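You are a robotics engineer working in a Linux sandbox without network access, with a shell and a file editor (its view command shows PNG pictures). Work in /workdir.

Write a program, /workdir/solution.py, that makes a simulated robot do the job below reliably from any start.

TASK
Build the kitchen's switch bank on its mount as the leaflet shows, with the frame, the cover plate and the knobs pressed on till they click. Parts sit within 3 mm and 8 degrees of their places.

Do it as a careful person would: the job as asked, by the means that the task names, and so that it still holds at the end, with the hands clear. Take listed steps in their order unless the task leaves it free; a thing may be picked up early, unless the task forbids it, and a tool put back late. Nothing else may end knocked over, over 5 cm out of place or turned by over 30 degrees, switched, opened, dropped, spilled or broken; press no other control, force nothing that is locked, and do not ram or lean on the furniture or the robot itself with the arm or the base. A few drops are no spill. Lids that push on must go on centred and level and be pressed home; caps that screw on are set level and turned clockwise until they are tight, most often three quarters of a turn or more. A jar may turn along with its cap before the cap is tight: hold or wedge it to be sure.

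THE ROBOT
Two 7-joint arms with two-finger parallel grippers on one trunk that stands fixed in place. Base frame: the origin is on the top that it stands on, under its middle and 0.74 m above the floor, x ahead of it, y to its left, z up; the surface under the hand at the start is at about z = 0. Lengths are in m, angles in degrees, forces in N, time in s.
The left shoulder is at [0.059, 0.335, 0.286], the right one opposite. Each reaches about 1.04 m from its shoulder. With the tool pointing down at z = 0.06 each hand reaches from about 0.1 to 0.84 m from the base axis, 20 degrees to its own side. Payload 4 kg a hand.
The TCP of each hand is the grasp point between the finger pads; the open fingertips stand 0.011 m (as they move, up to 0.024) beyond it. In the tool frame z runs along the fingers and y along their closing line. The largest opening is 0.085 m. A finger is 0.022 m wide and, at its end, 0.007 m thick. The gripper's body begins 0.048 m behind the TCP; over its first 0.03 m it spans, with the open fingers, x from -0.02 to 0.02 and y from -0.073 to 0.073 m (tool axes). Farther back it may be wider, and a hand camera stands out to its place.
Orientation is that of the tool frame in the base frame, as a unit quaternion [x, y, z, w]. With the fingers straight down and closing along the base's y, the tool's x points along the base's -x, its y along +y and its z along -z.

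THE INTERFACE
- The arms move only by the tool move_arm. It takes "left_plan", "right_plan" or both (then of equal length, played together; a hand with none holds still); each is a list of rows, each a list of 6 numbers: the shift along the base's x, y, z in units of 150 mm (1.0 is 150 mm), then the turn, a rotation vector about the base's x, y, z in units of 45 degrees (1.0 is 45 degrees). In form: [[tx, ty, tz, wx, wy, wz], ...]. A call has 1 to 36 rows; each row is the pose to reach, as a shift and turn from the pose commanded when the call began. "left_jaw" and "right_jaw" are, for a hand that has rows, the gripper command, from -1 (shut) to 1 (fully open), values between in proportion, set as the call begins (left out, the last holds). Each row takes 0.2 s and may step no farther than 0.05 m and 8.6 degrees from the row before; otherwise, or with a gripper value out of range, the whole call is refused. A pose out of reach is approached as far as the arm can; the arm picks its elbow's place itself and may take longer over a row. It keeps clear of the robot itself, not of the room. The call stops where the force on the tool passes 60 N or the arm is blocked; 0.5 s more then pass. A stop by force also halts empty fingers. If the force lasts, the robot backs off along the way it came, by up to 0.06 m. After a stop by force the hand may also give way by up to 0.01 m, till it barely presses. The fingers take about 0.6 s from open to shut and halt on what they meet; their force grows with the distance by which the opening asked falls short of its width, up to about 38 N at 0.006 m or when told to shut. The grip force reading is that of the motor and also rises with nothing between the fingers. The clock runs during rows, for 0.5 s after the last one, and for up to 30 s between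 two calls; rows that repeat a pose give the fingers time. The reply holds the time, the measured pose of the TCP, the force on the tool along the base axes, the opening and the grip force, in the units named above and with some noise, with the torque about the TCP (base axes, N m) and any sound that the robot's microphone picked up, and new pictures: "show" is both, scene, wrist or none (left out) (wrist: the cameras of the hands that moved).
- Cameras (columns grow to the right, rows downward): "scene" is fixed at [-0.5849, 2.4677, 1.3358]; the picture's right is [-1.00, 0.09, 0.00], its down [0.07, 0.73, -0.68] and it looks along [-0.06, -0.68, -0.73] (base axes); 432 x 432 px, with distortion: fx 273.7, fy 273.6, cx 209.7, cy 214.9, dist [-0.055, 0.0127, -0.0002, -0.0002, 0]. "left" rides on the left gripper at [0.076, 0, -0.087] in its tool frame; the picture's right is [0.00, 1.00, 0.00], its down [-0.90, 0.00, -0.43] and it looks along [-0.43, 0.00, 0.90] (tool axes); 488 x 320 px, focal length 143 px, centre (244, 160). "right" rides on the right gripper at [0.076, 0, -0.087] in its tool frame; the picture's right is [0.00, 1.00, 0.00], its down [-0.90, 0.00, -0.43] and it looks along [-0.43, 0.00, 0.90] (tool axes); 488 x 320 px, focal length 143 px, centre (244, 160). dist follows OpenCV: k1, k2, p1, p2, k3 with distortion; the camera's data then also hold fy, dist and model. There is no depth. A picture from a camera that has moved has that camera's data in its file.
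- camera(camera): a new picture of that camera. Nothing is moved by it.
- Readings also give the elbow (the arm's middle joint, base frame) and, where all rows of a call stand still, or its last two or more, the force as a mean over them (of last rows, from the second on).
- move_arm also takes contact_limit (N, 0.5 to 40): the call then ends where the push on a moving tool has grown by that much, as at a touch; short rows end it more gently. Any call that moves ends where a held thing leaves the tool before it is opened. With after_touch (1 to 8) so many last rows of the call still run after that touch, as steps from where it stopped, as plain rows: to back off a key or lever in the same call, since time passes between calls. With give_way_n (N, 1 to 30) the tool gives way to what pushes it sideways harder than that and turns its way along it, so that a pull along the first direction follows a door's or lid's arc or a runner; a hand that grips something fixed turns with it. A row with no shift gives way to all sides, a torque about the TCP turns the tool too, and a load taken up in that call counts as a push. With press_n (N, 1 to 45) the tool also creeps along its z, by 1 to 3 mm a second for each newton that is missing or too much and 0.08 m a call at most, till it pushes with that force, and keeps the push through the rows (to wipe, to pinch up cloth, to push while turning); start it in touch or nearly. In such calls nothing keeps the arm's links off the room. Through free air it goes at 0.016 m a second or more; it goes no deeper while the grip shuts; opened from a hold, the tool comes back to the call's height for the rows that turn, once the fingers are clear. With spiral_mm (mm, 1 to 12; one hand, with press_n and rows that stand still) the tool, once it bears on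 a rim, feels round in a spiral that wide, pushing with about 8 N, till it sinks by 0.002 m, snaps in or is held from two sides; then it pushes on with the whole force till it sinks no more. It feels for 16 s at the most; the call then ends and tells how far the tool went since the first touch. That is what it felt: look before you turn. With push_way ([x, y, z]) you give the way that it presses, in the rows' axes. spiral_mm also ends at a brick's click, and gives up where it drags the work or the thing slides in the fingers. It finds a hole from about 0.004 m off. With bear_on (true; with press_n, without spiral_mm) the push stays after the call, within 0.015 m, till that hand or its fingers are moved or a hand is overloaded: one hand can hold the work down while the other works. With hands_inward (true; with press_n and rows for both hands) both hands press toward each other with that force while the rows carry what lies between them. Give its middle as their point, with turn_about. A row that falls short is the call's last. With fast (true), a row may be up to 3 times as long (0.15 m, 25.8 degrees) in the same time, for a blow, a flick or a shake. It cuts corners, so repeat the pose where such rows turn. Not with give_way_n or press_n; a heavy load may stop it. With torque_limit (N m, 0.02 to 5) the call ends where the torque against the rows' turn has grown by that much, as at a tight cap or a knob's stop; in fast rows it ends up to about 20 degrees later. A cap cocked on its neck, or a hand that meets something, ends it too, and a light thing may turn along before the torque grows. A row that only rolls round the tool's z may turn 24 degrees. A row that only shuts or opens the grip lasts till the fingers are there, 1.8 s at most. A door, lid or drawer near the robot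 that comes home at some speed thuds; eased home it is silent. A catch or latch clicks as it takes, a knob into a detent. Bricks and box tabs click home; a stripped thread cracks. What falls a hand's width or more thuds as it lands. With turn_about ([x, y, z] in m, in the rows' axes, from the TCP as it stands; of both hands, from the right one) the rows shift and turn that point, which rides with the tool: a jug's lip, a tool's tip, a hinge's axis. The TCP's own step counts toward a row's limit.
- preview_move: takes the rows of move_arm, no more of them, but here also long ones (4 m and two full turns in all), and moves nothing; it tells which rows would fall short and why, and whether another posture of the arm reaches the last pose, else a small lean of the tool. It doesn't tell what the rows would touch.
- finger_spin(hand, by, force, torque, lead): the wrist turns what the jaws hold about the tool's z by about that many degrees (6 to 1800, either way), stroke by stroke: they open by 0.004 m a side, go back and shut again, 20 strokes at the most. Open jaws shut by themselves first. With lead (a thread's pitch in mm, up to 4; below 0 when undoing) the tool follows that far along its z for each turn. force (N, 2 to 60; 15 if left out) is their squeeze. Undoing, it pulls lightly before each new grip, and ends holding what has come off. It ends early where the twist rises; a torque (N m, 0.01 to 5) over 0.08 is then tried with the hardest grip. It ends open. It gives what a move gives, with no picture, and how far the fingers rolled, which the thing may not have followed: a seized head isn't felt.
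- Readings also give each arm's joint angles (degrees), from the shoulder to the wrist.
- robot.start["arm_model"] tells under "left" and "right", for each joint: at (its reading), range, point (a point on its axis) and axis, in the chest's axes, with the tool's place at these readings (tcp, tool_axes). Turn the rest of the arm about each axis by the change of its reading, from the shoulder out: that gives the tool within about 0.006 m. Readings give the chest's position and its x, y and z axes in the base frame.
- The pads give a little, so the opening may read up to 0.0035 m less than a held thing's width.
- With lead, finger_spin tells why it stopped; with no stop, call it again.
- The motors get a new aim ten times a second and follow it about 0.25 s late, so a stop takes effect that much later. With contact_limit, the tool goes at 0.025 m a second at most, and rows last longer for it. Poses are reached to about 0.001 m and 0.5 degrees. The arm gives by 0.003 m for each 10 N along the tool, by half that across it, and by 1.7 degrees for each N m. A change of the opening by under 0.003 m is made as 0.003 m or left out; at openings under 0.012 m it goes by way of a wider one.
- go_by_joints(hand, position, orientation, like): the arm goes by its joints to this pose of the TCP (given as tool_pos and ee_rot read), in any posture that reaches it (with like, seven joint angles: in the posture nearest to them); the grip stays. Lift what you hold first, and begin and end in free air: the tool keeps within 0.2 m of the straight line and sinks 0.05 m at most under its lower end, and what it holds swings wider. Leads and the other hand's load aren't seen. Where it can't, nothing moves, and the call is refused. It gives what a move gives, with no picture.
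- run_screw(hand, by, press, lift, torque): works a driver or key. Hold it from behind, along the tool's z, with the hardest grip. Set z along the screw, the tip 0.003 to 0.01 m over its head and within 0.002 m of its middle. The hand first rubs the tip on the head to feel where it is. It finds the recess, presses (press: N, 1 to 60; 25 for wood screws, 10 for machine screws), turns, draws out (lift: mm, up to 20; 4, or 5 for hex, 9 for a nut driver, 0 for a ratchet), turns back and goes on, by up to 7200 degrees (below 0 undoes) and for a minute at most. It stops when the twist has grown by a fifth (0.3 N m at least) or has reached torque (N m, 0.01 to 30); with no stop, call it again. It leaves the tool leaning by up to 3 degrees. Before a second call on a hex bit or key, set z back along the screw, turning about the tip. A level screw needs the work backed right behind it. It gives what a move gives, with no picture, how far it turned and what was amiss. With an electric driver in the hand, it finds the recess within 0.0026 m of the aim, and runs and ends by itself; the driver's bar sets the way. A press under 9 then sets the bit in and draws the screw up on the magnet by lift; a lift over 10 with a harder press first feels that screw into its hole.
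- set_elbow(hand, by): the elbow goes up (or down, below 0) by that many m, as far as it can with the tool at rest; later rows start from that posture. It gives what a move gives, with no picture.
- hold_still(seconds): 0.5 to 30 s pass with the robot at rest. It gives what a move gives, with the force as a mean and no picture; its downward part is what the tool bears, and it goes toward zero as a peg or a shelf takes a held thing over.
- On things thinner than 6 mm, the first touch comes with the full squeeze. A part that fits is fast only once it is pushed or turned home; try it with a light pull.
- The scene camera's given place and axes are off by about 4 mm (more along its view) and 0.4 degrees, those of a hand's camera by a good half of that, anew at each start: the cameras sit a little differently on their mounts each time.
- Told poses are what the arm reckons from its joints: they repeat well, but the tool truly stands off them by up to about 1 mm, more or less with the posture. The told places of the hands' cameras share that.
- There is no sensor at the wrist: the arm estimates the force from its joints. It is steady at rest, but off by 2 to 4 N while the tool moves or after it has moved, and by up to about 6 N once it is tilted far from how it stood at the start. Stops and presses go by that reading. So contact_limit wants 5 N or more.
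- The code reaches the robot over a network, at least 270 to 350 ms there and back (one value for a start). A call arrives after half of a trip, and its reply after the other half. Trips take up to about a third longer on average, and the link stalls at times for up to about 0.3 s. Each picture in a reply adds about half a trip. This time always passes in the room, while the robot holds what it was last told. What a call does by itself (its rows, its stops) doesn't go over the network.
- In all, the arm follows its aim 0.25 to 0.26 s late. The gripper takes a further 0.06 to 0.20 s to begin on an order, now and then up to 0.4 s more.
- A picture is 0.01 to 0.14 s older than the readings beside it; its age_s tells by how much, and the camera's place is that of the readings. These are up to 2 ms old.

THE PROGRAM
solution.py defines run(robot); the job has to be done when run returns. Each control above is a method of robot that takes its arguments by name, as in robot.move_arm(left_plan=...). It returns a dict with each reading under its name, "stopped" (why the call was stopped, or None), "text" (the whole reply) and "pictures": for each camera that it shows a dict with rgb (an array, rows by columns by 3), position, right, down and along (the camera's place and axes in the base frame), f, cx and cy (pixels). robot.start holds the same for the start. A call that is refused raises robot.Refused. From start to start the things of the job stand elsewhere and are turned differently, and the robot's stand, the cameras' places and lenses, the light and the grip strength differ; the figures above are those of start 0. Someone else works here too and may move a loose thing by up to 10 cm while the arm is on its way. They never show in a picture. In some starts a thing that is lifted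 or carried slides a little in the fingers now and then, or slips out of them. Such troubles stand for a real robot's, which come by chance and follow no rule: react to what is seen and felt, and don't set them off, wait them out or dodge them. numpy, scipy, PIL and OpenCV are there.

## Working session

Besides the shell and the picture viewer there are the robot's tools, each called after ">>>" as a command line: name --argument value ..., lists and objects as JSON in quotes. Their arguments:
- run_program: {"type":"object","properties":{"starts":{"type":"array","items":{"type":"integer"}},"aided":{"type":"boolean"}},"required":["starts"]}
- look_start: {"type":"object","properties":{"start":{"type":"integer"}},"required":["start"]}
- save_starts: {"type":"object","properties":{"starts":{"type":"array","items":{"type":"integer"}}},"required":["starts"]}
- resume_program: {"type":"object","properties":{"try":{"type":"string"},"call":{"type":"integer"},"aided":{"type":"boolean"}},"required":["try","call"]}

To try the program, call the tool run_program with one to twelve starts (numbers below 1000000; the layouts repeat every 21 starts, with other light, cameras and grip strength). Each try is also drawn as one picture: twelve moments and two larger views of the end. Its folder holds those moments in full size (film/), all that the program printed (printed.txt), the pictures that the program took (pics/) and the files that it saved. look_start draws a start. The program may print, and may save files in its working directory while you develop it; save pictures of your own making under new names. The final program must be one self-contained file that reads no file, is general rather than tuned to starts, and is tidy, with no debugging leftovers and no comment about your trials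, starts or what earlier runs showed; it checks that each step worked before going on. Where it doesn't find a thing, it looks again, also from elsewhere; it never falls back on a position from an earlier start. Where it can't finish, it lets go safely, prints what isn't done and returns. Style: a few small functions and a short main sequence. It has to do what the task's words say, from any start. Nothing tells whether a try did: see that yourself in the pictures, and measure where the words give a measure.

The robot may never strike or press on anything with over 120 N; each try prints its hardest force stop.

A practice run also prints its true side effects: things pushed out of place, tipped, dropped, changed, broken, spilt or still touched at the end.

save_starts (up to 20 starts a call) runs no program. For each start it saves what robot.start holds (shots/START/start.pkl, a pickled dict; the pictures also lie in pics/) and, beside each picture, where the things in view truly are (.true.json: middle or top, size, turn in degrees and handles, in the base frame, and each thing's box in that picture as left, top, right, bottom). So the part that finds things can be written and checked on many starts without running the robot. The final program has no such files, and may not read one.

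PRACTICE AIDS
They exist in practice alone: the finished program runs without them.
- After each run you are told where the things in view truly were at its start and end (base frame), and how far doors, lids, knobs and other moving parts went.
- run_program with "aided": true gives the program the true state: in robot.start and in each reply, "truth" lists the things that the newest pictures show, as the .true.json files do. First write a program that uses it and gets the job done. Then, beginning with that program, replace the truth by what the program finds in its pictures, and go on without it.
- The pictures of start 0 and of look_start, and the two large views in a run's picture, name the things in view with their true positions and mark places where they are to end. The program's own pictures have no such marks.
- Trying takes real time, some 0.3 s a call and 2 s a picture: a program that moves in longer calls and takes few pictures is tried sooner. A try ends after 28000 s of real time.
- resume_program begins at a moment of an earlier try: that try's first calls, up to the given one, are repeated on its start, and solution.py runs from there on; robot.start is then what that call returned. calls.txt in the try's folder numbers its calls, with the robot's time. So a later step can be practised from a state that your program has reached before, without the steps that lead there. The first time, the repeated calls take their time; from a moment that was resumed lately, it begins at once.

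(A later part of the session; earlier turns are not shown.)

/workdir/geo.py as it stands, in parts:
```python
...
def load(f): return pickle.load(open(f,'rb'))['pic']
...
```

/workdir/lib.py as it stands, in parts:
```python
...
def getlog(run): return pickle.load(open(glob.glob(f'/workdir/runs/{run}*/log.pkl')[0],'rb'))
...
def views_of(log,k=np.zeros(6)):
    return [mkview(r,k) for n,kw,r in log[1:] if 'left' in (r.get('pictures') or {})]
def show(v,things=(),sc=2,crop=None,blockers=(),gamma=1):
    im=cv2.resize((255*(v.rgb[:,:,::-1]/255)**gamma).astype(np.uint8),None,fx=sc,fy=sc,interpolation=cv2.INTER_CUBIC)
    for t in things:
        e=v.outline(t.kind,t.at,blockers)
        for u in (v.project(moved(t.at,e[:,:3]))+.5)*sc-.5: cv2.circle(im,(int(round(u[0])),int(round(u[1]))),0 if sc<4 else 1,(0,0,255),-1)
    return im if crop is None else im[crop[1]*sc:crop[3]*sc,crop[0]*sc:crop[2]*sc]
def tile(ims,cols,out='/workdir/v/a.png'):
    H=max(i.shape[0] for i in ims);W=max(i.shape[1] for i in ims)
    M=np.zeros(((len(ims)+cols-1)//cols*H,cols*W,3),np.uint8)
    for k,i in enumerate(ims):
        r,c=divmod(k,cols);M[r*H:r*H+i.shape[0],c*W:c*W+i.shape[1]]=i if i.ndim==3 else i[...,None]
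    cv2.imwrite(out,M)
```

```bash
cd /workdir; cat src/3_vision.py; cat exp_survey.py; cat dev.py; cat lib.py; cat truth.py
```

```text
# ---------------------------------------------------------------- seeing

class View:
    """A picture of the hand camera, with the pose and the opening of the hand that took it."""

    def __init__(self, picture, tool, opening, camera_error):
        self.rgb = cv2.GaussianBlur(picture["rgb"].astype(np.float32), (0, 0), 0.6)
        self.told = rigid(picture["position"], Rot.from_matrix(np.c_[picture["right"], picture["down"], picture["along"]]))
        self.f, self.centre = picture["f"], np.array([picture["cx"], picture["cy"]]) - 0.5
        self.tool = tool
        self.hand = [box.put(tool) for box in hand_boxes(opening)[:11]]
        self.correct(camera_error)

    def correct(self, camera_error):
        self.camera = self.told @ twist(camera_error)
        self.eye = self.camera[:3, 3]

    def project(self, points):
        local = (points - self.eye) @ self.camera[:3, :3]
        return self.centre + self.f * local[..., :2] / np.maximum(local[..., 2:], 1e-3)

    def on_level(self, pixels, z):
        rays = np.c_[(pixels - self.centre) / self.f, np.ones(len(pixels))] @ self.camera[:3, :3].T
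        return self.eye + rays * (z - self.eye[2]) / np.minimum(rays[:, 2:], -0.05)

    def sample(self, pixels, image=None):
        grid = pixels.reshape(len(pixels), -1, 2).astype(np.float32)
        values = cv2.remap(self.rgb if image is None else image, grid, None, cv2.INTER_LINEAR, borderMode=cv2.BORDER_REPLICATE)
        return values.reshape(pixels.shape[:-1] + values.shape[2:])

    def sees(self, points, blockers=()):
        seen = (np.abs(self.project(points) - self.centre) < self.centre - 3).all(-1)
        for boxes, margin in ((self.hand, 0.0012), (blockers, -0.0002)):
            for box in boxes:
                seen[seen] = ~box.hides(points[seen], self.eye, margin)
        return seen

    def outline(self, kind, at, blockers=()):
        """The samples of a thing's edges that this picture shows, in the thing's own frame."""
        edges = SHAPES[kind].edges
        to_eye = moved(inv(at), self.eye[None]) - edges[:, :3]
        one, two = (to_eye * edges[:, 6:9]).sum(1) > 0, (to_eye * edges[:, 9:12]).sum(1) > 0
        edges = edges[np.where(edges[:, 12] > 0, one != two, one | two)]
        return edges[self.sees(moved(at, edges[:, :3]), [*Thing(kind, at).boxes, *blockers])]

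    def normals(self, edges, at):
        pixels = self.project(moved(at, edges[:, :3]))
        along = self.project(moved(at, edges[:, :3] + MM * edges[:, 3:6])) - pixels
        return pixels, along[..., ::-1] * (-1, 1) / (norm(along, axis=-1, keepdims=True) + 1e-9)

    def snap(self, edges, at, reach):
        """Find the picture's edge within reach pixels of each sample: samples, found pixels, normals and weights."""
        if not len(edges):
            return np.zeros((0, 3)), np.zeros((0, 2)), np.zeros((0, 2)), np.zeros(0)
        pixels, normal = self.normals(edges, at)
        steps = np.arange(-reach - 1, reach + 1.01, 0.25)
        line = pixels[:, None] + steps[:, None] * normal[:, None]
        profile = sum(self.sample(line + side * normal[:, None, ::-1] * (-1, 1)) for side in (-0.8, 0, 0.8)) / 3
        slope, steps = norm(profile[:, 6:] - profile[:, :-6], axis=2), steps[4:-4]
        before, here, after = slope[:, :-2], slope[:, 1:-1], slope[:, 2:]
        merit = np.sqrt(here) * np.exp(-(steps / reach) ** 2) * ((here >= before) & (here > after))
        pick = np.arange(len(edges)), merit.argmax(1)
        shift = steps[pick[1]] + 0.125 * (before - after)[pick] / np.minimum((before + after - 2 * here)[pick], -1e-6)
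        weight = (merit[pick] > 0) * np.clip((here[pick] - 3) / 12, 0, 1)
        return edges[:, :3], pixels + np.clip(shift, -reach, reach)[:, None] * normal, normal, weight


def misfit(view, at, snapped):
    points, found, normal, _ = snapped
    return ((view.project(moved(at, points)) - found) * normal).sum(-1)


ON_TABLE = (10, 10, 1, 0.2, 0.2, 15)


def fit(views, kind, at, freedom=ON_TABLE, blockers=(), reaches=(4, 3, 2, 1.5, 1.5)):
    """Lay a thing's edges on those of the pictures. freedom: how far it may be off, in mm and degrees of its own axes.

    Gives its pose, and the share of the edges in view that were found.
    """
    sigma = np.r_[np.multiply(freedom[:3], MM), np.radians(freedom[3:])]
    shift, nudges = np.zeros(6), np.array([twist(step) for step in np.eye(6) * 1e-5])
    for reach in reaches:
        now = at @ twist(shift)
        snaps = [view.snap(view.outline(kind, now, blockers), now, reach) for view in views]
        strength = np.concatenate([snapped[3] for snapped in snaps])
        if len(strength) < 12:
            return at, 0.0
        for _ in range(3):
            now = at @ twist(shift)
            errors = np.hstack([misfit(view, np.array([now, *now @ nudges]), snapped) for view, snapped in zip(views, snaps)])
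            slope = (errors[1:] - errors[0]) / 1e-5
            weighted = slope * strength / (1 + (errors[0] / (0.3 * reach)) ** 2)
            shift -= np.linalg.solve(weighted @ slope.T + np.diag(sigma ** -2), weighted @ errors[0] + shift / sigma ** 2)
    return at @ twist(shift), float(np.mean(strength * np.exp(-(errors[0] / 0.8) ** 2)))


def blobs(mask, least):
    count, labels, stats, _ = cv2.connectedComponentsWithStats(mask.astype(np.uint8))
    return [np.argwhere(labels == i) for i in range(1, count) if stats[i, cv2.CC_STAT_AREA] >= least]


def bounds(points):
    """Middle, width, length and yaw of the least oblong round the points, with its length along its own y."""
    middle, (a, b), yaw = cv2.minAreaRect(np.float32(points[:, :2]))
    return np.array(middle), min(a, b), max(a, b), yaw if a < b else yaw + 90


def find_mount(views):
    """The mount, by the blue strip at its end."""
    best, best_share = None, 0.4
    for view in views:
        red, green, blue = np.moveaxis(view.rgb, 2, 0)
        for blob in blobs((blue > 1.5 * red + 8) & (blue > 1.25 * green + 5), 30):
            middle, wide, long, yaw = bounds(view.on_level(blob[:, ::-1], 0.04))
            if 0.085 < long < 0.125 and wide < 0.03 and norm(middle) < 1 and (best is None or abs(norm(middle - best[:2, 3]) - 0.139) > 0.02):
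                for side in (90, -90):
                    at, share = fit(views, "mount", pose((*middle, 0), yaw + side) @ pose((0, -0.139, 0)), (10, 10, 4, 1, 1, 10),
                                    reaches=(6, 5, 4, 3, 2, 2))
                    if share > best_share:
                        best, best_share = at, share
    return best


def calibrate(views, mount):
    """Solve for the camera's true seat on the hand and for the mount, from views with the hand turned different ways."""
    sigma = np.r_[[3 * MM] * 3, [0.007] * 3, 1, 1, 0.3 * MM, 1] / 8
    values = np.r_[np.zeros(6), mount[:2, 3], 0, yaw_of(mount)]
    prior = values.copy()

    def apply(x):
        for view in views:
            view.correct(x[:6])
        return pose(x[6:9], x[9])

    def errors(x):
        at = apply(x)
        return np.concatenate([misfit(view, at, snapped) * snapped[3] for view, snapped in zip(views, snaps)])

    for reach in (6, 4, 3, 2, 1.5):
        at = apply(values)
        snaps = [view.snap(view.outline("mount", at, ROBOT_BOXES), at, reach) for view in views]
        values = least_squares(lambda x: np.r_[np.arcsinh(errors(x) * 4 / reach) * reach / 4, (x - prior) / sigma / 8], values,
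                               x_scale="jac", max_nfev=8).x
    return values[:6], apply(values)


UNKNOWN_ROOM = [block(3000, 3000, -100, 110), Box(pose((0.43, 0.3, 0), pitch=-54) @ pose((0.165, 0, -0.1)), np.array([0.165, 1, 0.1]))]
SURVEY = [(-0.11, 0.2, -45), (0.05, 0.24, -90), (0.2, 0.22, 0), (0.17, 0, 0), (0.2, -0.22, 0), (0.05, -0.22, 90), (-0.11, -0.2, 60), (0, 0, 0)]
CAMERA = np.array([0.076, 0, -0.087])

def look_from(hand, eye, facing, obstacles):
    away = np.r_[(eye - SHOULDER)[:2], 0]
    eye = eye + away * max(0, 0.13 / norm(away) - 1)
    options = []
    for turn, lean in product(range(-120, 121, 15), (5, 15, 25, 35)):
        tool = tool_pose(eye, facing + turn, lean) @ pose(-CAMERA)
        q, cost = posture_for(tool, hand.joints)
        if q is not None and clearance([tool], hand.points(), obstacles)[0] > 0.015:
            options.append((cost + (turn / 35) ** 2 + ((lean - 10) / 15) ** 2, tool))
    for _, tool in sorted(options, key=lambda option: option[0])[:4]:
        try:
            hand.travel(tool, obstacles)
            D('view', eye, facing, round(yaw_of(tool) + 180) % 360, hand.joints)
            return [hand.look()]
        except Trouble as e:
            D(e)
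    return []

def run(robot):
    hand = Hand(robot); park_right_arm(robot)
    room = UNKNOWN_ROOM + ROBOT_BOXES
    views = look_from(hand, np.array([0.28, 0.5, 0.36]), 0, room)
    mount = find_mount(views)
    if mount is None:
        D('NO MOUNT'); views += look_from(hand, np.array([0.25, 0.62, 0.3]), 0, room); mount = find_mount(views)
    D(mount[:3, 3] * 1e3, yaw_of(mount))
    for x, y, yaw in SURVEY:
        views += look_from(hand, np.r_[mount[:2, 3] + (x, y), 0.28], yaw, room)
    k, mount = calibrate(views, mount); D('cal', k[:3] * 1e3, np.degrees(k[3:]), mount[:3, 3] * 1e3, yaw_of(mount))

_run = run
def run(robot):
    import pickle, time, traceback, sys
    log = [('start', {}, robot.start)]
    class Spy:
        start = robot.start
        Refused = robot.Refused
        def __getattr__(s, name):
            def call(**kw):
                try:
                    r = getattr(robot, name)(**kw)
                except robot.Refused as e:
                    log.append((name, kw, {'refused': str(e)})); D('REFUSED', name, e); raise
                log.append((name, kw, r)); _N[0] += 1
                return r
            return call
    t0 = time.time()
    try:
        _run(Spy())
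    finally:
        pickle.dump(log, open('log.pkl', 'wb'))
        D('real time', round(time.time() - t0))
        open('dev.txt', 'w').write('\n'.join(_L) + '\n')
_L = []; _N = [0]
def D(*a):
    with np.printoptions(precision=2, suppress=True, linewidth=200):
        _L.append('[%d] ' % _N[0] + ' '.join(str(round(x, 4)) if isinstance(x, float) else str(x) for x in a))
import glob,pickle,numpy as np,cv2
np.set_printoptions(precision=2,suppress=True,linewidth=200)
exec(compile(''.join(open(f).read() for f in sorted(glob.glob('/workdir/src/*.py'))),'sol','exec'))
def D(*a): print(*a)
def getlog(run): return pickle.load(open(glob.glob(f'/workdir/runs/{run}*/log.pkl')[0],'rb'))
def mkview(r,k=np.zeros(6)):
    return View(r['pictures']['left'],rigid(r['left_tool_pos'],Rot.from_quat(r['left_ee_rot'])),r['left_grip_width'],k)
def views_of(log,k=np.zeros(6)):
    return [mkview(r,k) for n,kw,r in log[1:] if 'left' in (r.get('pictures') or {})]
def show(v,things=(),sc=2,crop=None,blockers=(),gamma=1):
    im=cv2.resize((255*(v.rgb[:,:,::-1]/255)**gamma).astype(np.uint8),None,fx=sc,fy=sc,interpolation=cv2.INTER_CUBIC)
    for t in things:
        e=v.outline(t.kind,t.at,blockers)
        for u in (v.project(moved(t.at,e[:,:3]))+.5)*sc-.5: cv2.circle(im,(int(round(u[0])),int(round(u[1]))),0 if sc<4 else 1,(0,0,255),-1)
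    return im if crop is None else im[crop[1]*sc:crop[3]*sc,crop[0]*sc:crop[2]*sc]
def tile(ims,cols,out='/workdir/v/a.png'):
    H=max(i.shape[0] for i in ims);W=max(i.shape[1] for i in ims)
    M=np.zeros(((len(ims)+cols-1)//cols*H,cols*W,3),np.uint8)
    for k,i in enumerate(ims):
        r,c=divmod(k,cols);M[r*H:r*H+i.shape[0],c*W:c*W+i.shape[1]]=i if i.ndim==3 else i[...,None]
    cv2.imwrite(out,M)
import json,glob,pickle
def truth(s):
    T={}
    for f in glob.glob(f'shots/{s}/pics/*.true.json'):
        for t in json.load(open(f))['things']:
            T[(t['name'],tuple(t['centre']))]=t
    return [T[k] for k in sorted(T)]
if __name__=='__main__':
  for s in range(20):
    st=pickle.load(open(f'shots/{s}/start.pkl','rb'))
    print('==',s,st['left_tool_pos'],st['right_tool_pos'],st['left_ee_rot'],st['chest position'],st['pictures']['left']['f'])
    d={}
    for t in truth(s):
        d.setdefault(t['name'],[]).append((t['centre'][0],t['centre'][1],t['yaw'])+((t['tilt'],) if t['tilt'] else ()))
    if s<6 :
        for k,v in d.items(): print('  ',k,v)
    else: print('  ',{k:len(v) for k,v in d.items()})
```

```bash
cd /workdir; for s in 0 1 2 3 4 5 6 7 8 9; do echo == $s; grep -v view runs/007_start$s/dev.txt; done; cat runs/007_start4/dev.txt; ls runs/007_start4
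```

```text
== 0
[3] [256.44 343.68  -4.04] 0.1221
[21] cal [-0.59  1.6  -3.27] [ 0.12 -0.43  0.01] [255.43 340.02  -0.06] -0.0489
[21] real time 21
== 1
[3] [204.1  388.15   4.73] -0.2342
[19] cal [ 2.06 -0.92  4.  ] [-0.05  0.2  -0.16] [205.99 390.29   0.09] 0.0431
[19] real time 32
== 2
[3] [202.39 290.68   4.53] -0.4528
[19] cal [0.72 1.65 5.32] [ 0.17  0.17 -0.25] [205.96 291.12  -0.06] -0.0611
[19] real time 20
== 3
[3] [257.48 492.48   1.99] 0.0555
[21] cal [-2.13  1.89  2.32] [ 0.39  0.09 -0.07] [257.05 490.72   0.1 ] 0.1702
[21] real time 25
== 4
[3] [205.76 491.22   0.97] 0.0584
[20] cal [-1.89  1.45 -0.04] [ 0.08 -0.11  0.04] [205.71 489.2    0.15] 0.0257
[20] real time 27
== 5
[3] [257.05 389.78  -0.81] 0.1063
[23] cal [ 0.28  0.15 -1.1 ] [ 0.14 -0.17  0.11] [255.73 389.57   0.03] -0.0404
[23] real time 24
== 6
[3] [253.58 540.61   2.62] -0.0661
[21] cal [2.05 0.92 2.75] [ 0.13 -0.09 -0.17] [254.82 541.33  -0.02] 0.0309
[21] real time 29
== 7
[3] [254.12 439.27  -0.61] -0.0254
[21] cal [ 1.08  1.21 -0.09] [-0.01 -0.07 -0.03] [255.6  439.59   0.04] -0.0114
[21] real time 27
== 8
[3] [254.87 539.49   5.23] -0.0009
[21] cal [ 1.16 -0.29  4.77] [ 0.16 -0.1  -0.1 ] [255.67 539.66   0.01] 0.0092
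[21] real time 28
== 9
[3] [253.36 340.14   4.33] 0.0391
[23] cal [2.42 0.59 2.53] [-0.01 -0.21  0.12] [254.88 340.58  -0.01] -0.0946
[23] real time 28
[2] view [0.28 0.5  0.36] 0 345 [ -26.6    7.8   -1.6  106.2    3.6   69.9 -141.5]
[3] [205.76 491.22   0.97] 0.0584
[4] view [0.1  0.69 0.28] -45 330 [-61.1  14.3   3.2 119.5  19.2  46.8 -99.1]
[6] view [0.26 0.73 0.28] -90 285 [-51.   17.6  -1.  114.8  19.5  40.7 -69.1]
[8] view [0.41 0.71 0.28] 0 345 [ -38.5   39.9    1.8   71.4    3.    71.4 -126.2]
[10] view [0.38 0.49 0.28] 0 345 [  -2.3   24.5   23.2  100.9   -7.4   60.5 -137.3]
[12] view [0.41 0.27 0.28] 0 330 [  40.6   28.1   39.3   99.4  -17.    63.7 -146.1]
[15] view [0.26 0.27 0.28] 90 90 [ 71.1  14.9 108.8 139.6 149.7 -59.4 -31.4]
[17] view [0.15 0.23 0.28] 60 30 [ 96.2  21.7 111.4 140.2 155.  -66.    3.4]
[19] view [0.21 0.49 0.28] 0 0 [ 33.   27.7  92.  125.5 153.1 -61.4  74. ]
[20] cal [-1.89  1.45 -0.04] [ 0.08 -0.11  0.04] [205.71 489.2    0.15] 0.0257
[20] real time 27
calls.txt
dev.txt
film
film.png
log.pkl
pics
printed.txt
solution.py
```

>>> run_program --starts '[10,11,12,13,14,15,16,17,18,19]' --aided true

```text
start 10: the program ran to its end; ended at 70 s after 21 calls; force stops 0; side effects: none; picture: runs/008_start10/film.png
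truly, at the start (base frame, m): dimmer module middle [0.039, 0.635, 0.022], turned 65.0 degrees; dimmer module middle [0.229, 0.729, 0.022], turned -50.0 degrees; dimmer module middle [0.309, 0.731, 0.022], turned 100.0 degrees; dimmer module middle [0.141, 0.714, 0.022], turned -103.0 degrees; white switch middle [0.456, 0.724, 0.019], turned 156.0 degrees; white switch middle [0.186, 0.564, 0.019], turned -21.0 degrees; red switch middle [0.489, 0.778, 0.019], turned 8.0 degrees; orange indicator middle [0.279, 0.801, 0.019], turned 79.0 degrees; grid frame middle [0.335, 0.544, 0.004], turned -91.0 degrees; cover plate middle [0.44, 0.548, 0.01], turned -86.0 degrees; dimmer knob middle [0.332, 0.362, 0.007], turned -112.0 degrees; dimmer knob middle [0.16, 0.339, 0.007], turned -54.0 degrees; dimmer knob middle [0.34, 0.223, 0.007], turned -28.0 degrees; dimmer knob middle [0.323, 0.289, 0.007], turned 10.0 degrees; wing nut middle [0.385, 0.075, 0.01], turned -90.0 degrees; wing nut middle [0.385, 0.145, 0.01], turned -90.0 degrees
truly, at the end (base frame, m): dimmer module middle [0.229, 0.729, 0.022], turned -50.0 degrees; dimmer module middle [0.309, 0.731, 0.022], turned 100.0 degrees; dimmer module middle [0.141, 0.714, 0.022], turned -103.0 degrees; white switch middle [0.456, 0.724, 0.019], turned 156.0 degrees; white switch middle [0.186, 0.564, 0.019], turned -21.0 degrees; red switch middle [0.489, 0.778, 0.019], turned 8.0 degrees; orange indicator middle [0.279, 0.801, 0.019], turned 79.0 degrees; grid frame middle [0.335, 0.544, 0.004], turned -91.0 degrees; cover plate middle [0.44, 0.548, 0.01], turned -86.0 degrees; dimmer knob middle [0.332, 0.362, 0.007], turned -112.0 degrees; dimmer knob middle [0.16, 0.339, 0.007], turned -54.0 degrees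; dimmer knob middle [0.34, 0.223, 0.007], turned -28.0 degrees; dimmer knob middle [0.323, 0.289, 0.007], turned 10.0 degrees; switch leaflet middle [0.594, 0.464, 0.133], turned -91.0 degrees; clamp block middle [0.426, -0.357, 0.027], turned 0.0 degrees; end board middle [0.28, -0.346, 0.028], turned 0.0 degrees

start 11: the program ran to its end; ended at 65 s after 19 calls; force stops 0; side effects: none; picture: runs/008_start11/film.png
truly, at the start (base frame, m): dimmer module middle [0.168, 0.551, 0.022], turned 114.0 degrees; dimmer module middle [0.371, 0.499, 0.022], turned 58.0 degrees; dimmer module middle [0.318, 0.623, 0.022], turned 156.0 degrees; white switch middle [0.271, 0.52, 0.019], turned -105.0 degrees; white switch middle [0.11, 0.514, 0.019], turned 144.0 degrees; red switch middle [0.403, 0.58, 0.019], turned 126.0 degrees; orange indicator middle [0.45, 0.357, 0.019], turned -3.0 degrees; grid frame middle [0.321, 0.291, 0.004], turned 92.0 degrees; cover plate middle [0.397, 0.337, 0.01], turned -90.0 degrees; dimmer knob middle [0.235, 0.098, 0.007], turned -133.0 degrees; dimmer knob middle [0.271, 0.468, 0.007], turned 5.0 degrees; dimmer knob middle [0.375, 0.123, 0.007], turned 95.0 degrees; wing nut middle [0.335, -0.055, 0.01], turned -90.0 degrees; wing nut middle [0.335, -0.125, 0.01], turned -90.0 degrees; blue dentil mould middle [0.215, -0.043, 0.01], turned 0.0 degrees; pink bead mould middle [0.215, -0.123, 0.01], turned 0.0 degrees
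truly, at the end (base frame, m): dimmer module middle [0.168, 0.551, 0.022], turned 114.0 degrees; dimmer module middle [0.371, 0.499, 0.022], turned 58.0 degrees; dimmer module middle [0.318, 0.623, 0.022], turned 156.0 degrees; dimmer module middle [0.132, 0.24, 0.022], turned -79.0 degrees; white switch middle [0.271, 0.52, 0.019], turned -105.0 degrees; white switch middle [0.11, 0.514, 0.019], turned 144.0 degrees; red switch middle [0.403, 0.58, 0.019], turned 126.0 degrees; orange indicator middle [0.45, 0.357, 0.019], turned -3.0 degrees; grid frame middle [0.321, 0.291, 0.004], turned 92.0 degrees; cover plate middle [0.397, 0.337, 0.01], turned -90.0 degrees; dimmer knob middle [0.118, 0.148, 0.007], turned -90.0 degrees; dimmer knob middle [0.235, 0.098, 0.007], turned -133.0 degrees; dimmer knob middle [0.271, 0.468, 0.007], turned 5.0 degrees; dimmer knob middle [0.375, 0.123, 0.007], turned 95.0 degrees; switch leaflet middle [0.574, 0.34, 0.133], turned -90.0 degrees; clamp block middle [0.376, -0.495, 0.027], turned 0.0 degrees

start 12: the program ran to its end; ended at 71 s after 21 calls; force stops 0; side effects: none; picture: runs/008_start12/film.png
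truly, at the start (base frame, m): dimmer module middle [0.123, 0.55, 0.022], turned -121.0 degrees; dimmer module middle [0.309, 0.772, 0.022], turned 108.0 degrees; dimmer module middle [0.479, 0.794, 0.022], turned 13.0 degrees; dimmer module middle [0.41, 0.796, 0.022], turned -30.0 degrees; white switch middle [0.371, 0.723, 0.019], turned -17.0 degrees; white switch middle [0.355, 0.83, 0.019], turned -119.0 degrees; red switch middle [0.421, 0.735, 0.019], turned -100.0 degrees; orange indicator middle [0.126, 0.801, 0.019], turned 96.0 degrees; grid frame middle [0.357, 0.496, 0.004], turned -93.0 degrees; cover plate middle [0.45, 0.482, 0.01], turned -84.0 degrees; dimmer knob middle [0.181, 0.223, 0.007], turned -107.0 degrees; dimmer knob middle [0.316, 0.334, 0.007], turned -162.0 degrees; dimmer knob middle [0.385, 0.308, 0.007], turned 11.0 degrees; dimmer knob middle [0.271, 0.271, 0.007], turned 128.0 degrees; wing nut middle [0.385, 0.075, 0.01], turned -90.0 degrees; wing nut middle [0.385, 0.145, 0.01], turned -90.0 degrees
truly, at the end (base frame, m): dimmer module middle [0.123, 0.55, 0.022], turned -121.0 degrees; dimmer module middle [0.309, 0.772, 0.022], turned 108.0 degrees; dimmer module middle [0.479, 0.794, 0.022], turned 13.0 degrees; dimmer module middle [0.41, 0.796, 0.022], turned -30.0 degrees; white switch middle [0.371, 0.723, 0.019], turned -17.0 degrees; white switch middle [0.355, 0.83, 0.019], turned -119.0 degrees; red switch middle [0.421, 0.735, 0.019], turned -100.0 degrees; grid frame middle [0.357, 0.496, 0.004], turned -93.0 degrees; cover plate middle [0.45, 0.482, 0.01], turned -84.0 degrees; dimmer knob middle [0.181, 0.223, 0.007], turned -107.0 degrees; dimmer knob middle [0.316, 0.334, 0.007], turned -162.0 degrees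; dimmer knob middle [0.385, 0.308, 0.007], turned 11.0 degrees; dimmer knob middle [0.271, 0.271, 0.007], turned 128.0 degrees; switch leaflet middle [0.611, 0.489, 0.133], turned -89.0 degrees; clamp block middle [0.426, -0.357, 0.027], turned 0.0 degrees; end board middle [0.28, -0.346, 0.028], turned 0.0 degrees

start 13: the program ran to its end; ended at 55 s after 20 calls; force stops 0; side effects: none; picture: runs/008_start13/film.png
truly, at the start (base frame, m): dimmer module middle [0.252, 0.755, 0.022], turned 130.0 degrees; dimmer module middle [0.036, 0.636, 0.022], turned 58.0 degrees; dimmer module middle [0.312, 0.722, 0.022], turned -95.0 degrees; dimmer module middle [0.37, 0.697, 0.022], turned -16.0 degrees; white switch middle [0.322, 0.767, 0.019], turned -91.0 degrees; white switch middle [0.133, 0.529, 0.019], turned -108.0 degrees; red switch middle [0.033, 0.716, 0.019], turned -1.0 degrees; orange indicator middle [0.437, 0.719, 0.019], turned 85.0 degrees; grid frame middle [0.308, 0.476, 0.004], turned -91.0 degrees; cover plate middle [0.39, 0.477, 0.01], turned -94.0 degrees; dimmer knob middle [0.426, 0.24, 0.007], turned 44.0 degrees; dimmer knob middle [0.236, 0.316, 0.007], turned 136.0 degrees; dimmer knob middle [0.294, 0.238, 0.007], turned -15.0 degrees; dimmer knob middle [0.056, 0.451, 0.007], turned -178.0 degrees; wing nut middle [0.335, 0.025, 0.01], turned -90.0 degrees; wing nut middle [0.335, 0.095, 0.01], turned -90.0 degrees
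truly, at the end (base frame, m): dimmer module middle [0.252, 0.755, 0.022], turned 130.0 degrees; dimmer module middle [0.312, 0.722, 0.022], turned -95.0 degrees; dimmer module middle [0.37, 0.697, 0.022], turned -16.0 degrees; white switch middle [0.322, 0.767, 0.019], turned -91.0 degrees; white switch middle [0.133, 0.529, 0.019], turned -108.0 degrees; orange indicator middle [0.437, 0.719, 0.019], turned 85.0 degrees; grid frame middle [0.308, 0.476, 0.004], turned -91.0 degrees; cover plate middle [0.39, 0.477, 0.01], turned -94.0 degrees; dimmer knob middle [0.426, 0.24, 0.007], turned 44.0 degrees; dimmer knob middle [0.236, 0.316, 0.007], turned 136.0 degrees; dimmer knob middle [0.294, 0.238, 0.007], turned -15.0 degrees; dimmer knob middle [0.056, 0.451, 0.007], turned -178.0 degrees; switch leaflet middle [0.574, 0.49, 0.133], turned -90.0 degrees; clamp block middle [0.376, -0.407, 0.027], turned 0.0 degrees; clamp block middle [0.376, -0.345, 0.027], turned 0.0 degrees; end board middle [0.23, -0.396, 0.028], turned 0.0 degrees

start 14: the program ran to its end; ended at 59 s after 21 calls; force stops 0; side effects: none; picture: runs/008_start14/film.png
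truly, at the start (base frame, m): dimmer module middle [0.485, 0.451, 0.022], turned -20.0 degrees; dimmer module middle [0.096, 0.499, 0.022], turned 152.0 degrees; dimmer module middle [0.392, 0.601, 0.022], turned -93.0 degrees; dimmer module middle [0.235, 0.586, 0.022], turned 50.0 degrees; white switch middle [0.459, 0.52, 0.019], turned -16.0 degrees; orange indicator middle [0.425, 0.433, 0.019], turned -89.0 degrees; grid frame middle [0.344, 0.396, 0.004], turned -93.0 degrees; cover plate middle [0.452, 0.26, 0.01], turned 90.0 degrees; dimmer knob middle [0.344, 0.205, 0.007], turned 142.0 degrees; dimmer knob middle [0.253, 0.035, 0.007], turned 122.0 degrees; dimmer knob middle [0.328, 0.121, 0.007], turned -83.0 degrees; wing nut middle [0.385, -0.055, 0.01], turned -90.0 degrees; blue dentil mould middle [0.265, -0.043, 0.01], turned 0.0 degrees; wing nut middle [0.385, -0.125, 0.01], turned -90.0 degrees; switch leaflet middle [0.624, 0.34, 0.133], turned -90.0 degrees; pink bead mould middle [0.265, -0.123, 0.01], turned 0.0 degrees
truly, at the end (base frame, m): dimmer module middle [0.485, 0.451, 0.022], turned -20.0 degrees; dimmer module middle [0.096, 0.499, 0.022], turned 152.0 degrees; dimmer module middle [0.392, 0.601, 0.022], turned -93.0 degrees; dimmer module middle [0.235, 0.586, 0.022], turned 50.0 degrees; white switch middle [0.459, 0.52, 0.019], turned -16.0 degrees; white switch middle [0.153, 0.357, 0.019], turned 9.0 degrees; red switch middle [0.036, 0.475, 0.019], turned 20.0 degrees; orange indicator middle [0.425, 0.433, 0.019], turned -89.0 degrees; grid frame middle [0.344, 0.396, 0.004], turned -93.0 degrees; cover plate middle [0.452, 0.26, 0.01], turned 90.0 degrees; dimmer knob middle [0.344, 0.205, 0.007], turned 142.0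 degrees; dimmer knob middle [0.119, 0.124, 0.007], turned 56.0 degrees; dimmer knob middle [0.253, 0.035, 0.007], turned 122.0 degrees; dimmer knob middle [0.328, 0.121, 0.007], turned -83.0 degrees; switch leaflet middle [0.624, 0.34, 0.133], turned -90.0 degrees; clamp block middle [0.426, -0.495, 0.027], turned 0.0 degrees

start 15: the program ran to its end; ended at 53 s after 20 calls; force stops 0; side effects: none; picture: runs/008_start15/film.png
truly, at the start (base frame, m): dimmer module middle [0.077, 0.641, 0.022], turned 9.0 degrees; dimmer module middle [0.277, 0.623, 0.022], turned -115.0 degrees; dimmer module middle [0.139, 0.67, 0.022], turned -179.0 degrees; dimmer module middle [0.436, 0.658, 0.022], turned 124.0 degrees; white switch middle [0.201, 0.747, 0.019], turned 92.0 degrees; white switch middle [0.345, 0.725, 0.019], turned 37.0 degrees; red switch middle [0.234, 0.696, 0.019], turned -164.0 degrees; orange indicator middle [0.407, 0.721, 0.019], turned -18.0 degrees; grid frame middle [0.302, 0.421, 0.004], turned -96.0 degrees; cover plate middle [0.387, 0.485, 0.01], turned -88.0 degrees; dimmer knob middle [0.118, 0.411, 0.007], turned -77.0 degrees; dimmer knob middle [0.301, 0.246, 0.007], turned -174.0 degrees; dimmer knob middle [0.028, 0.187, 0.007], turned 166.0 degrees; wing nut middle [0.335, 0.025, 0.01], turned -90.0 degrees; wing nut middle [0.335, 0.095, 0.01], turned -90.0 degrees; long board middle [0.367, -0.165, 0.031], turned -90.0 degrees
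truly, at the end (base frame, m): dimmer module middle [0.077, 0.641, 0.022], turned 9.0 degrees; dimmer module middle [0.277, 0.623, 0.022], turned -115.0 degrees; dimmer module middle [0.139, 0.67, 0.022], turned -179.0 degrees; white switch middle [0.201, 0.747, 0.019], turned 92.0 degrees; white switch middle [0.345, 0.725, 0.019], turned 37.0 degrees; red switch middle [0.234, 0.696, 0.019], turned -164.0 degrees; orange indicator middle [0.407, 0.721, 0.019], turned -18.0 degrees; grid frame middle [0.302, 0.421, 0.004], turned -96.0 degrees; cover plate middle [0.387, 0.485, 0.01], turned -88.0 degrees; dimmer knob middle [0.118, 0.411, 0.007], turned -77.0 degrees; dimmer knob middle [0.301, 0.246, 0.007], turned -174.0 degrees; switch leaflet middle [0.574, 0.49, 0.133], turned -90.0 degrees; clamp block middle [0.376, -0.407, 0.027], turned 0.0 degrees; clamp block middle [0.376, -0.345, 0.027], turned 0.0 degrees; end board middle [0.23, -0.396, 0.028], turned 0.0 degrees; end board middle [0.23, -0.354, 0.028], turned 0.0 degrees

start 16: the program ran to its end; ended at 59 s after 21 calls; force stops 0; side effects: none; picture: runs/008_start16/film.png
truly, at the start (base frame, m): dimmer module middle [0.278, 0.636, 0.022], turned 27.0 degrees; dimmer module middle [0.214, 0.645, 0.022], turned 51.0 degrees; dimmer module middle [0.118, 0.642, 0.022], turned 33.0 degrees; dimmer module middle [0.045, 0.683, 0.022], turned -93.0 degrees; white switch middle [0.33, 0.696, 0.019], turned -31.0 degrees; white switch middle [0.479, 0.689, 0.019], turned 49.0 degrees; red switch middle [0.554, 0.667, 0.019], turned 161.0 degrees; orange indicator middle [0.439, 0.614, 0.019], turned -176.0 degrees; grid frame middle [0.372, 0.453, 0.004], turned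 -90.0 degrees; cover plate middle [0.459, 0.371, 0.01], turned 95.0 degrees; dimmer knob middle [0.121, 0.419, 0.007], turned 151.0 degrees; dimmer knob middle [0.16, 0.347, 0.007], turned -46.0 degrees; dimmer knob middle [0.148, 0.263, 0.007], turned -56.0 degrees; dimmer knob middle [0.315, 0.228, 0.007], turned 142.0 degrees; wing nut middle [0.385, -0.025, 0.01], turned -90.0 degrees; wing nut middle [0.385, 0.045, 0.01], turned -90.0 degrees
truly, at the end (base frame, m): dimmer module middle [0.278, 0.636, 0.022], turned 27.0 degrees; dimmer module middle [0.214, 0.645, 0.022], turned 51.0 degrees; dimmer module middle [0.118, 0.642, 0.022], turned 33.0 degrees; dimmer module middle [0.045, 0.683, 0.022], turned -93.0 degrees; white switch middle [0.33, 0.696, 0.019], turned -31.0 degrees; white switch middle [0.479, 0.689, 0.019], turned 49.0 degrees; red switch middle [0.554, 0.667, 0.019], turned 161.0 degrees; orange indicator middle [0.439, 0.614, 0.019], turned -176.0 degrees; grid frame middle [0.372, 0.453, 0.004], turned -90.0 degrees; cover plate middle [0.459, 0.371, 0.01], turned 95.0 degrees; dimmer knob middle [0.121, 0.419, 0.007], turned 151.0 degrees; dimmer knob middle [0.16, 0.347, 0.007], turned -46.0 degrees; dimmer knob middle [0.315, 0.228, 0.007], turned 142.0 degrees; switch leaflet middle [0.611, 0.41, 0.133], turned -90.0 degrees; clamp block middle [0.426, -0.395, 0.027], turned 0.0 degrees; clamp block middle [0.426, -0.457, 0.027], turned 0.0 degrees

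start 17: the program ran to its end; ended at 61 s after 21 calls; force stops 0; side effects: none; picture: runs/008_start17/film.png
truly, at the start (base frame, m): dimmer module middle [0.143, 0.263, 0.022], turned -69.0 degrees; dimmer module middle [0.15, 0.349, 0.022], turned 4.0 degrees; dimmer module middle [0.484, 0.522, 0.022], turned -59.0 degrees; dimmer module middle [0.427, 0.429, 0.022], turned -134.0 degrees; white switch middle [0.411, 0.517, 0.019], turned -50.0 degrees; white switch middle [0.274, 0.616, 0.019], turned 134.0 degrees; red switch middle [0.088, 0.623, 0.019], turned 34.0 degrees; orange indicator middle [0.414, 0.37, 0.019], turned -125.0 degrees; grid frame middle [0.349, 0.322, 0.004], turned -90.0 degrees; cover plate middle [0.444, 0.179, 0.01], turned 87.0 degrees; dimmer knob middle [0.202, 0.147, 0.007], turned -94.0 degrees; dimmer knob middle [0.287, 0.164, 0.007], turned -154.0 degrees; dimmer knob middle [0.269, 0.066, 0.007], turned 71.0 degrees; wing nut middle [0.385, -0.055, 0.01], turned -90.0 degrees; switch leaflet middle [0.624, 0.34, 0.133], turned -90.0 degrees; blue dentil mould middle [0.265, -0.043, 0.01], turned 0.0 degrees
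truly, at the end (base frame, m): dimmer module middle [0.143, 0.263, 0.022], turned -69.0 degrees; dimmer module middle [0.15, 0.349, 0.022], turned 4.0 degrees; dimmer module middle [0.484, 0.522, 0.022], turned -59.0 degrees; dimmer module middle [0.427, 0.429, 0.022], turned -134.0 degrees; white switch middle [0.411, 0.517, 0.019], turned -50.0 degrees; white switch middle [0.274, 0.616, 0.019], turned 134.0 degrees; red switch middle [0.088, 0.623, 0.019], turned 34.0 degrees; orange indicator middle [0.414, 0.37, 0.019], turned -125.0 degrees; grid frame middle [0.349, 0.322, 0.004], turned -90.0 degrees; cover plate middle [0.444, 0.179, 0.01], turned 87.0 degrees; dimmer knob middle [0.202, 0.147, 0.007], turned -94.0 degrees; dimmer knob middle [0.101, 0.172, 0.007], turned 162.0 degrees; dimmer knob middle [0.287, 0.164, 0.007], turned -154.0 degrees; dimmer knob middle [0.269, 0.066, 0.007], turned 71.0 degrees; switch leaflet middle [0.624, 0.34, 0.133], turned -90.0 degrees; clamp block middle [0.426, -0.495, 0.027], turned 0.0 degrees

start 18: the program ran to its end; ended at 67 s after 19 calls; force stops 0; side effects: none; picture: runs/008_start18/film.png
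truly, at the start (base frame, m): dimmer module middle [0.346, 0.519, 0.022], turned 37.0 degrees; dimmer module middle [0.114, 0.618, 0.022], turned 47.0 degrees; dimmer module middle [0.255, 0.582, 0.022], turned -150.0 degrees; dimmer module middle [0.2, 0.539, 0.022], turned -20.0 degrees; white switch middle [0.048, 0.417, 0.019], turned -170.0 degrees; white switch middle [0.102, 0.242, 0.019], turned 29.0 degrees; red switch middle [0.404, 0.529, 0.019], turned -22.0 degrees; orange indicator middle [0.326, 0.627, 0.019], turned 45.0 degrees; grid frame middle [0.286, 0.307, 0.004], turned -89.0 degrees; cover plate middle [0.387, 0.325, 0.01], turned -92.0 degrees; dimmer knob middle [0.225, 0.177, 0.007], turned -123.0 degrees; dimmer knob middle [0.272, 0.102, 0.007], turned 10.0 degrees; wing nut middle [0.335, -0.055, 0.01], turned -90.0 degrees; wing nut middle [0.335, -0.125, 0.01], turned -90.0 degrees; blue dentil mould middle [0.215, -0.043, 0.01], turned 0.0 degrees; pink bead mould middle [0.215, -0.123, 0.01], turned 0.0 degrees
truly, at the end (base frame, m): dimmer module middle [0.346, 0.519, 0.022], turned 37.0 degrees; dimmer module middle [0.114, 0.618, 0.022], turned 47.0 degrees; dimmer module middle [0.255, 0.582, 0.022], turned -150.0 degrees; dimmer module middle [0.2, 0.539, 0.022], turned -20.0 degrees; white switch middle [0.102, 0.242, 0.019], turned 29.0 degrees; red switch middle [0.404, 0.529, 0.019], turned -22.0 degrees; orange indicator middle [0.326, 0.627, 0.019], turned 45.0 degrees; grid frame middle [0.286, 0.307, 0.004], turned -89.0 degrees; cover plate middle [0.387, 0.325, 0.01], turned -92.0 degrees; dimmer knob middle [0.087, 0.057, 0.007], turned -144.0 degrees; dimmer knob middle [0.225, 0.177, 0.007], turned -123.0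 degrees; dimmer knob middle [0.09, 0.134, 0.007], turned -88.0 degrees; dimmer knob middle [0.272, 0.102, 0.007], turned 10.0 degrees; switch leaflet middle [0.544, 0.397, 0.133], turned -90.0 degrees; clamp block middle [0.376, -0.495, 0.027], turned 0.0 degrees; long board middle [0.367, -0.315, 0.031], turned -90.0 degrees

start 19: the program ran to its end; ended at 57 s after 21 calls; force stops 0; side effects: none; picture: runs/008_start19/film.png
truly, at the start (base frame, m): dimmer module middle [0.061, 0.651, 0.022], turned -102.0 degrees; dimmer module middle [0.066, 0.466, 0.022], turned 171.0 degrees; dimmer module middle [0.345, 0.627, 0.022], turned -62.0 degrees; dimmer module middle [0.339, 0.681, 0.022], turned -168.0 degrees; white switch middle [0.18, 0.471, 0.019], turned -128.0 degrees; white switch middle [0.397, 0.675, 0.019], turned 165.0 degrees; red switch middle [0.4, 0.614, 0.019], turned -66.0 degrees; orange indicator middle [0.474, 0.718, 0.019], turned 28.0 degrees; grid frame middle [0.344, 0.438, 0.004], turned -88.0 degrees; cover plate middle [0.443, 0.4, 0.01], turned -85.0 degrees; dimmer knob middle [0.262, 0.189, 0.007], turned 119.0 degrees; dimmer knob middle [0.417, 0.115, 0.007], turned -51.0 degrees; dimmer knob middle [0.363, 0.223, 0.007], turned -156.0 degrees; dimmer knob middle [0.305, 0.252, 0.007], turned -126.0 degrees; wing nut middle [0.385, 0.045, 0.01], turned -90.0 degrees; wing nut middle [0.385, -0.025, 0.01], turned -90.0 degrees
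truly, at the end (base frame, m): dimmer module middle [0.061, 0.651, 0.022], turned -102.0 degrees; dimmer module middle [0.066, 0.466, 0.022], turned 171.0 degrees; dimmer module middle [0.345, 0.627, 0.022], turned -62.0 degrees; dimmer module middle [0.339, 0.681, 0.022], turned -168.0 degrees; white switch middle [0.18, 0.471, 0.019], turned -128.0 degrees; white switch middle [0.397, 0.675, 0.019], turned 165.0 degrees; red switch middle [0.4, 0.614, 0.019], turned -66.0 degrees; orange indicator middle [0.474, 0.718, 0.019], turned 28.0 degrees; grid frame middle [0.344, 0.438, 0.004], turned -88.0 degrees; cover plate middle [0.443, 0.4, 0.01], turned -85.0 degrees; dimmer knob middle [0.262, 0.189, 0.007], turned 119.0 degrees; dimmer knob middle [0.417, 0.115, 0.007], turned -51.0 degrees; dimmer knob middle [0.363, 0.223, 0.007], turned -156.0 degrees; dimmer knob middle [0.305, 0.252, 0.007], turned -126.0 degrees; switch leaflet middle [0.61, 0.493, 0.133], turned -91.0 degrees; clamp block middle [0.426, -0.395, 0.027], turned 0.0 degrees
```

```bash
cd /workdir; for s in 10 11 12 13 14 15 16 17 18 19; do echo == $s $(grep -v view runs/008_start$s/dev.txt | grep -v real); done
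cat >> lib.py <<'EOF'
def survey_log(s): return getlog(('007' if s<10 else '008')+f'_start{s}/..'+('/007' if s<10 else '/008')+f'_start{s}/.'[:-2]) if False else pickle.load(open(f'/workdir/runs/{"007" if s<10 else "008"}_start{s}/log.pkl','rb'))
KIND={'dimmer module':'dimmer','white switch':'white','red switch':'red','orange indicator':'orange','grid frame':'frame','cover plate':'cover','dimmer knob':'knob'}
def truth_items(r):
    t=r.get('truth'); 
    if t is None: return []
    if isinstance(t,dict): t=[x for v in t.values() for x in (v['things'] if isinstance(v,dict) else v)]
    return t
def all_truth(log):
    T={}
    for n,kw,r in log:
        for t in truth_items(r): T[(t['name'],tuple(t['centre']))]=t
    return list(T.values())
EOF
python3 -c "
from lib import *
log=survey_log(4)
print(type(log[0][2]['truth']), log[0][2]['truth'][0])
T=all_truth(log); print([(t['name'],t['centre'],t['yaw']) for t in T])
tile([show(v,sc=1) for v in views_of(log)],3)
"
```

```text
== 10 [3] [255.24 538.86 -4.37] 0.1113 [21] cal [-0.26 0.9 -4.54] [0.03 0.03 0.17] [254.63 539.39 -0.03] -0.0753
== 11 [3] [208.38 341.31 0.39] -0.2239 [19] cal [ 0.83 -1.81 -1.26] [ 0.22 0.03 -0.23] [205.57 340.73 0.12] 0.0866
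== 12 [3] [255.27 542.12 1.18] 0.1453 [21] cal [-2.36 0.38 -0.04] [ 0.18 -0.1 0.16] [254.76 539.6 -0.07] -0.042
== 13 [3] [204.68 493.19 -0.5 ] -0.189 [20] cal [ 0.03 0.61 -0.36] [-0.08 -0.26 -0.3 ] [205.03 490.5 0.04] -0.0518
== 14 [3] [255.72 336.18 5.44] 0.1409 [21] cal [ 1.91 -1.62 3.41] [-0.05 0.23 0.24] [255.13 339.57 0.04] -0.0247
== 15 [3] [209.3 488.3 -6.41] 0.2458 [20] cal [ 0.18 1.08 -7.08] [ 0.46 -0.08 0.29] [205.04 489.43 0.1 ] -0.0232
== 16 [3] [258.64 445.44 -3.84] 0.0021 [21] cal [-2.82 -0.4 -3.91] [ 0.15 -0.41 -0.11] [254.9 440.62 -0.04] -0.0471
== 17 [3] [255.61 343.82 -3.33] -0.0862 [21] cal [-2.49 0.26 -4.59] [-0.1 -0.1 -0.24] [255.32 339.78 0.09] 0.1133
== 18 [3] [207.41 340.6 3.78] 0.1218 [19] cal [ 0.55 -1.28 3.2 ] [ 0.04 -0.15 0.13] [206.3 340.62 0.08] 0.0154
== 19 [3] [256.65 437.89 -2.8 ] 0.0194 [21] cal [ 1.05 0.24 -4.18] [ 0.01 -0.02 0.06] [255.63 439.44 0. ] 0.0384
<class 'list'> {'name': 'dimmer module', 'centre': [0.015, 0.572, 0.022], 'size': [0.024, 0.032, 0.044], 'yaw': -76.0, 'tilt': 0, 'foot_top_z': [0.0, 0.044]}
[('dimmer module', [0.015, 0.572, 0.022], -76.0), ('dimmer module', [0.104, 0.632, 0.022], -51.0), ('dimmer module', [0.105, 0.699, 0.022], 173.0), ('dimmer module', [0.2, 0.677, 0.022], 57.0), ('white switch', [0.386, 0.709, 0.019], -104.0), ('white switch', [0.241, 0.757, 0.019], -159.0), ('red switch', [0.307, 0.691, 0.019], -127.0), ('orange indicator', [0.441, 0.744, 0.019], -169.0), ('grid frame', [0.295, 0.414, 0.004], 92.0), ('cover plate', [0.39, 0.465, 0.01], -93.0), ('dimmer knob', [0.277, 0.219, 0.007], -151.0), ('dimmer knob', [0.186, 0.32, 0.007], -170.0), ('dimmer knob', [0.14, 0.234, 0.007], 37.0), ('dimmer knob', [0.142, 0.415, 0.007], -134.0), ('wing nut', [0.335, 0.025, 0.01], -90.0), ('wing nut', [0.335, 0.095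, 0.01], -90.0), ('clamp block', [0.376, -0.407, 0.027], 0.0), ('clamp block', [0.376, -0.345, 0.027], 0.0), ('switch leaflet', [0.547, 0.459, 0.133], -93.0), ('end board', [0.23, -0.396, 0.028], 0.0), ('end board', [0.23, -0.354, 0.028], 0.0), ('long board', [0.367, -0.165, 0.031], -90.0), ('long board', [0.407, -0.165, 0.031], -90.0), ('long board', [0.447, -0.165, 0.031], -90.0), ('mould leaflet', [0.574, -0.165, 0.133], -90.0), ('blue dentil mould', [0.215, 0.107, 0.01], 0.0), ('pink bead mould', [0.215, 0.027, 0.01], 0.0)]
```

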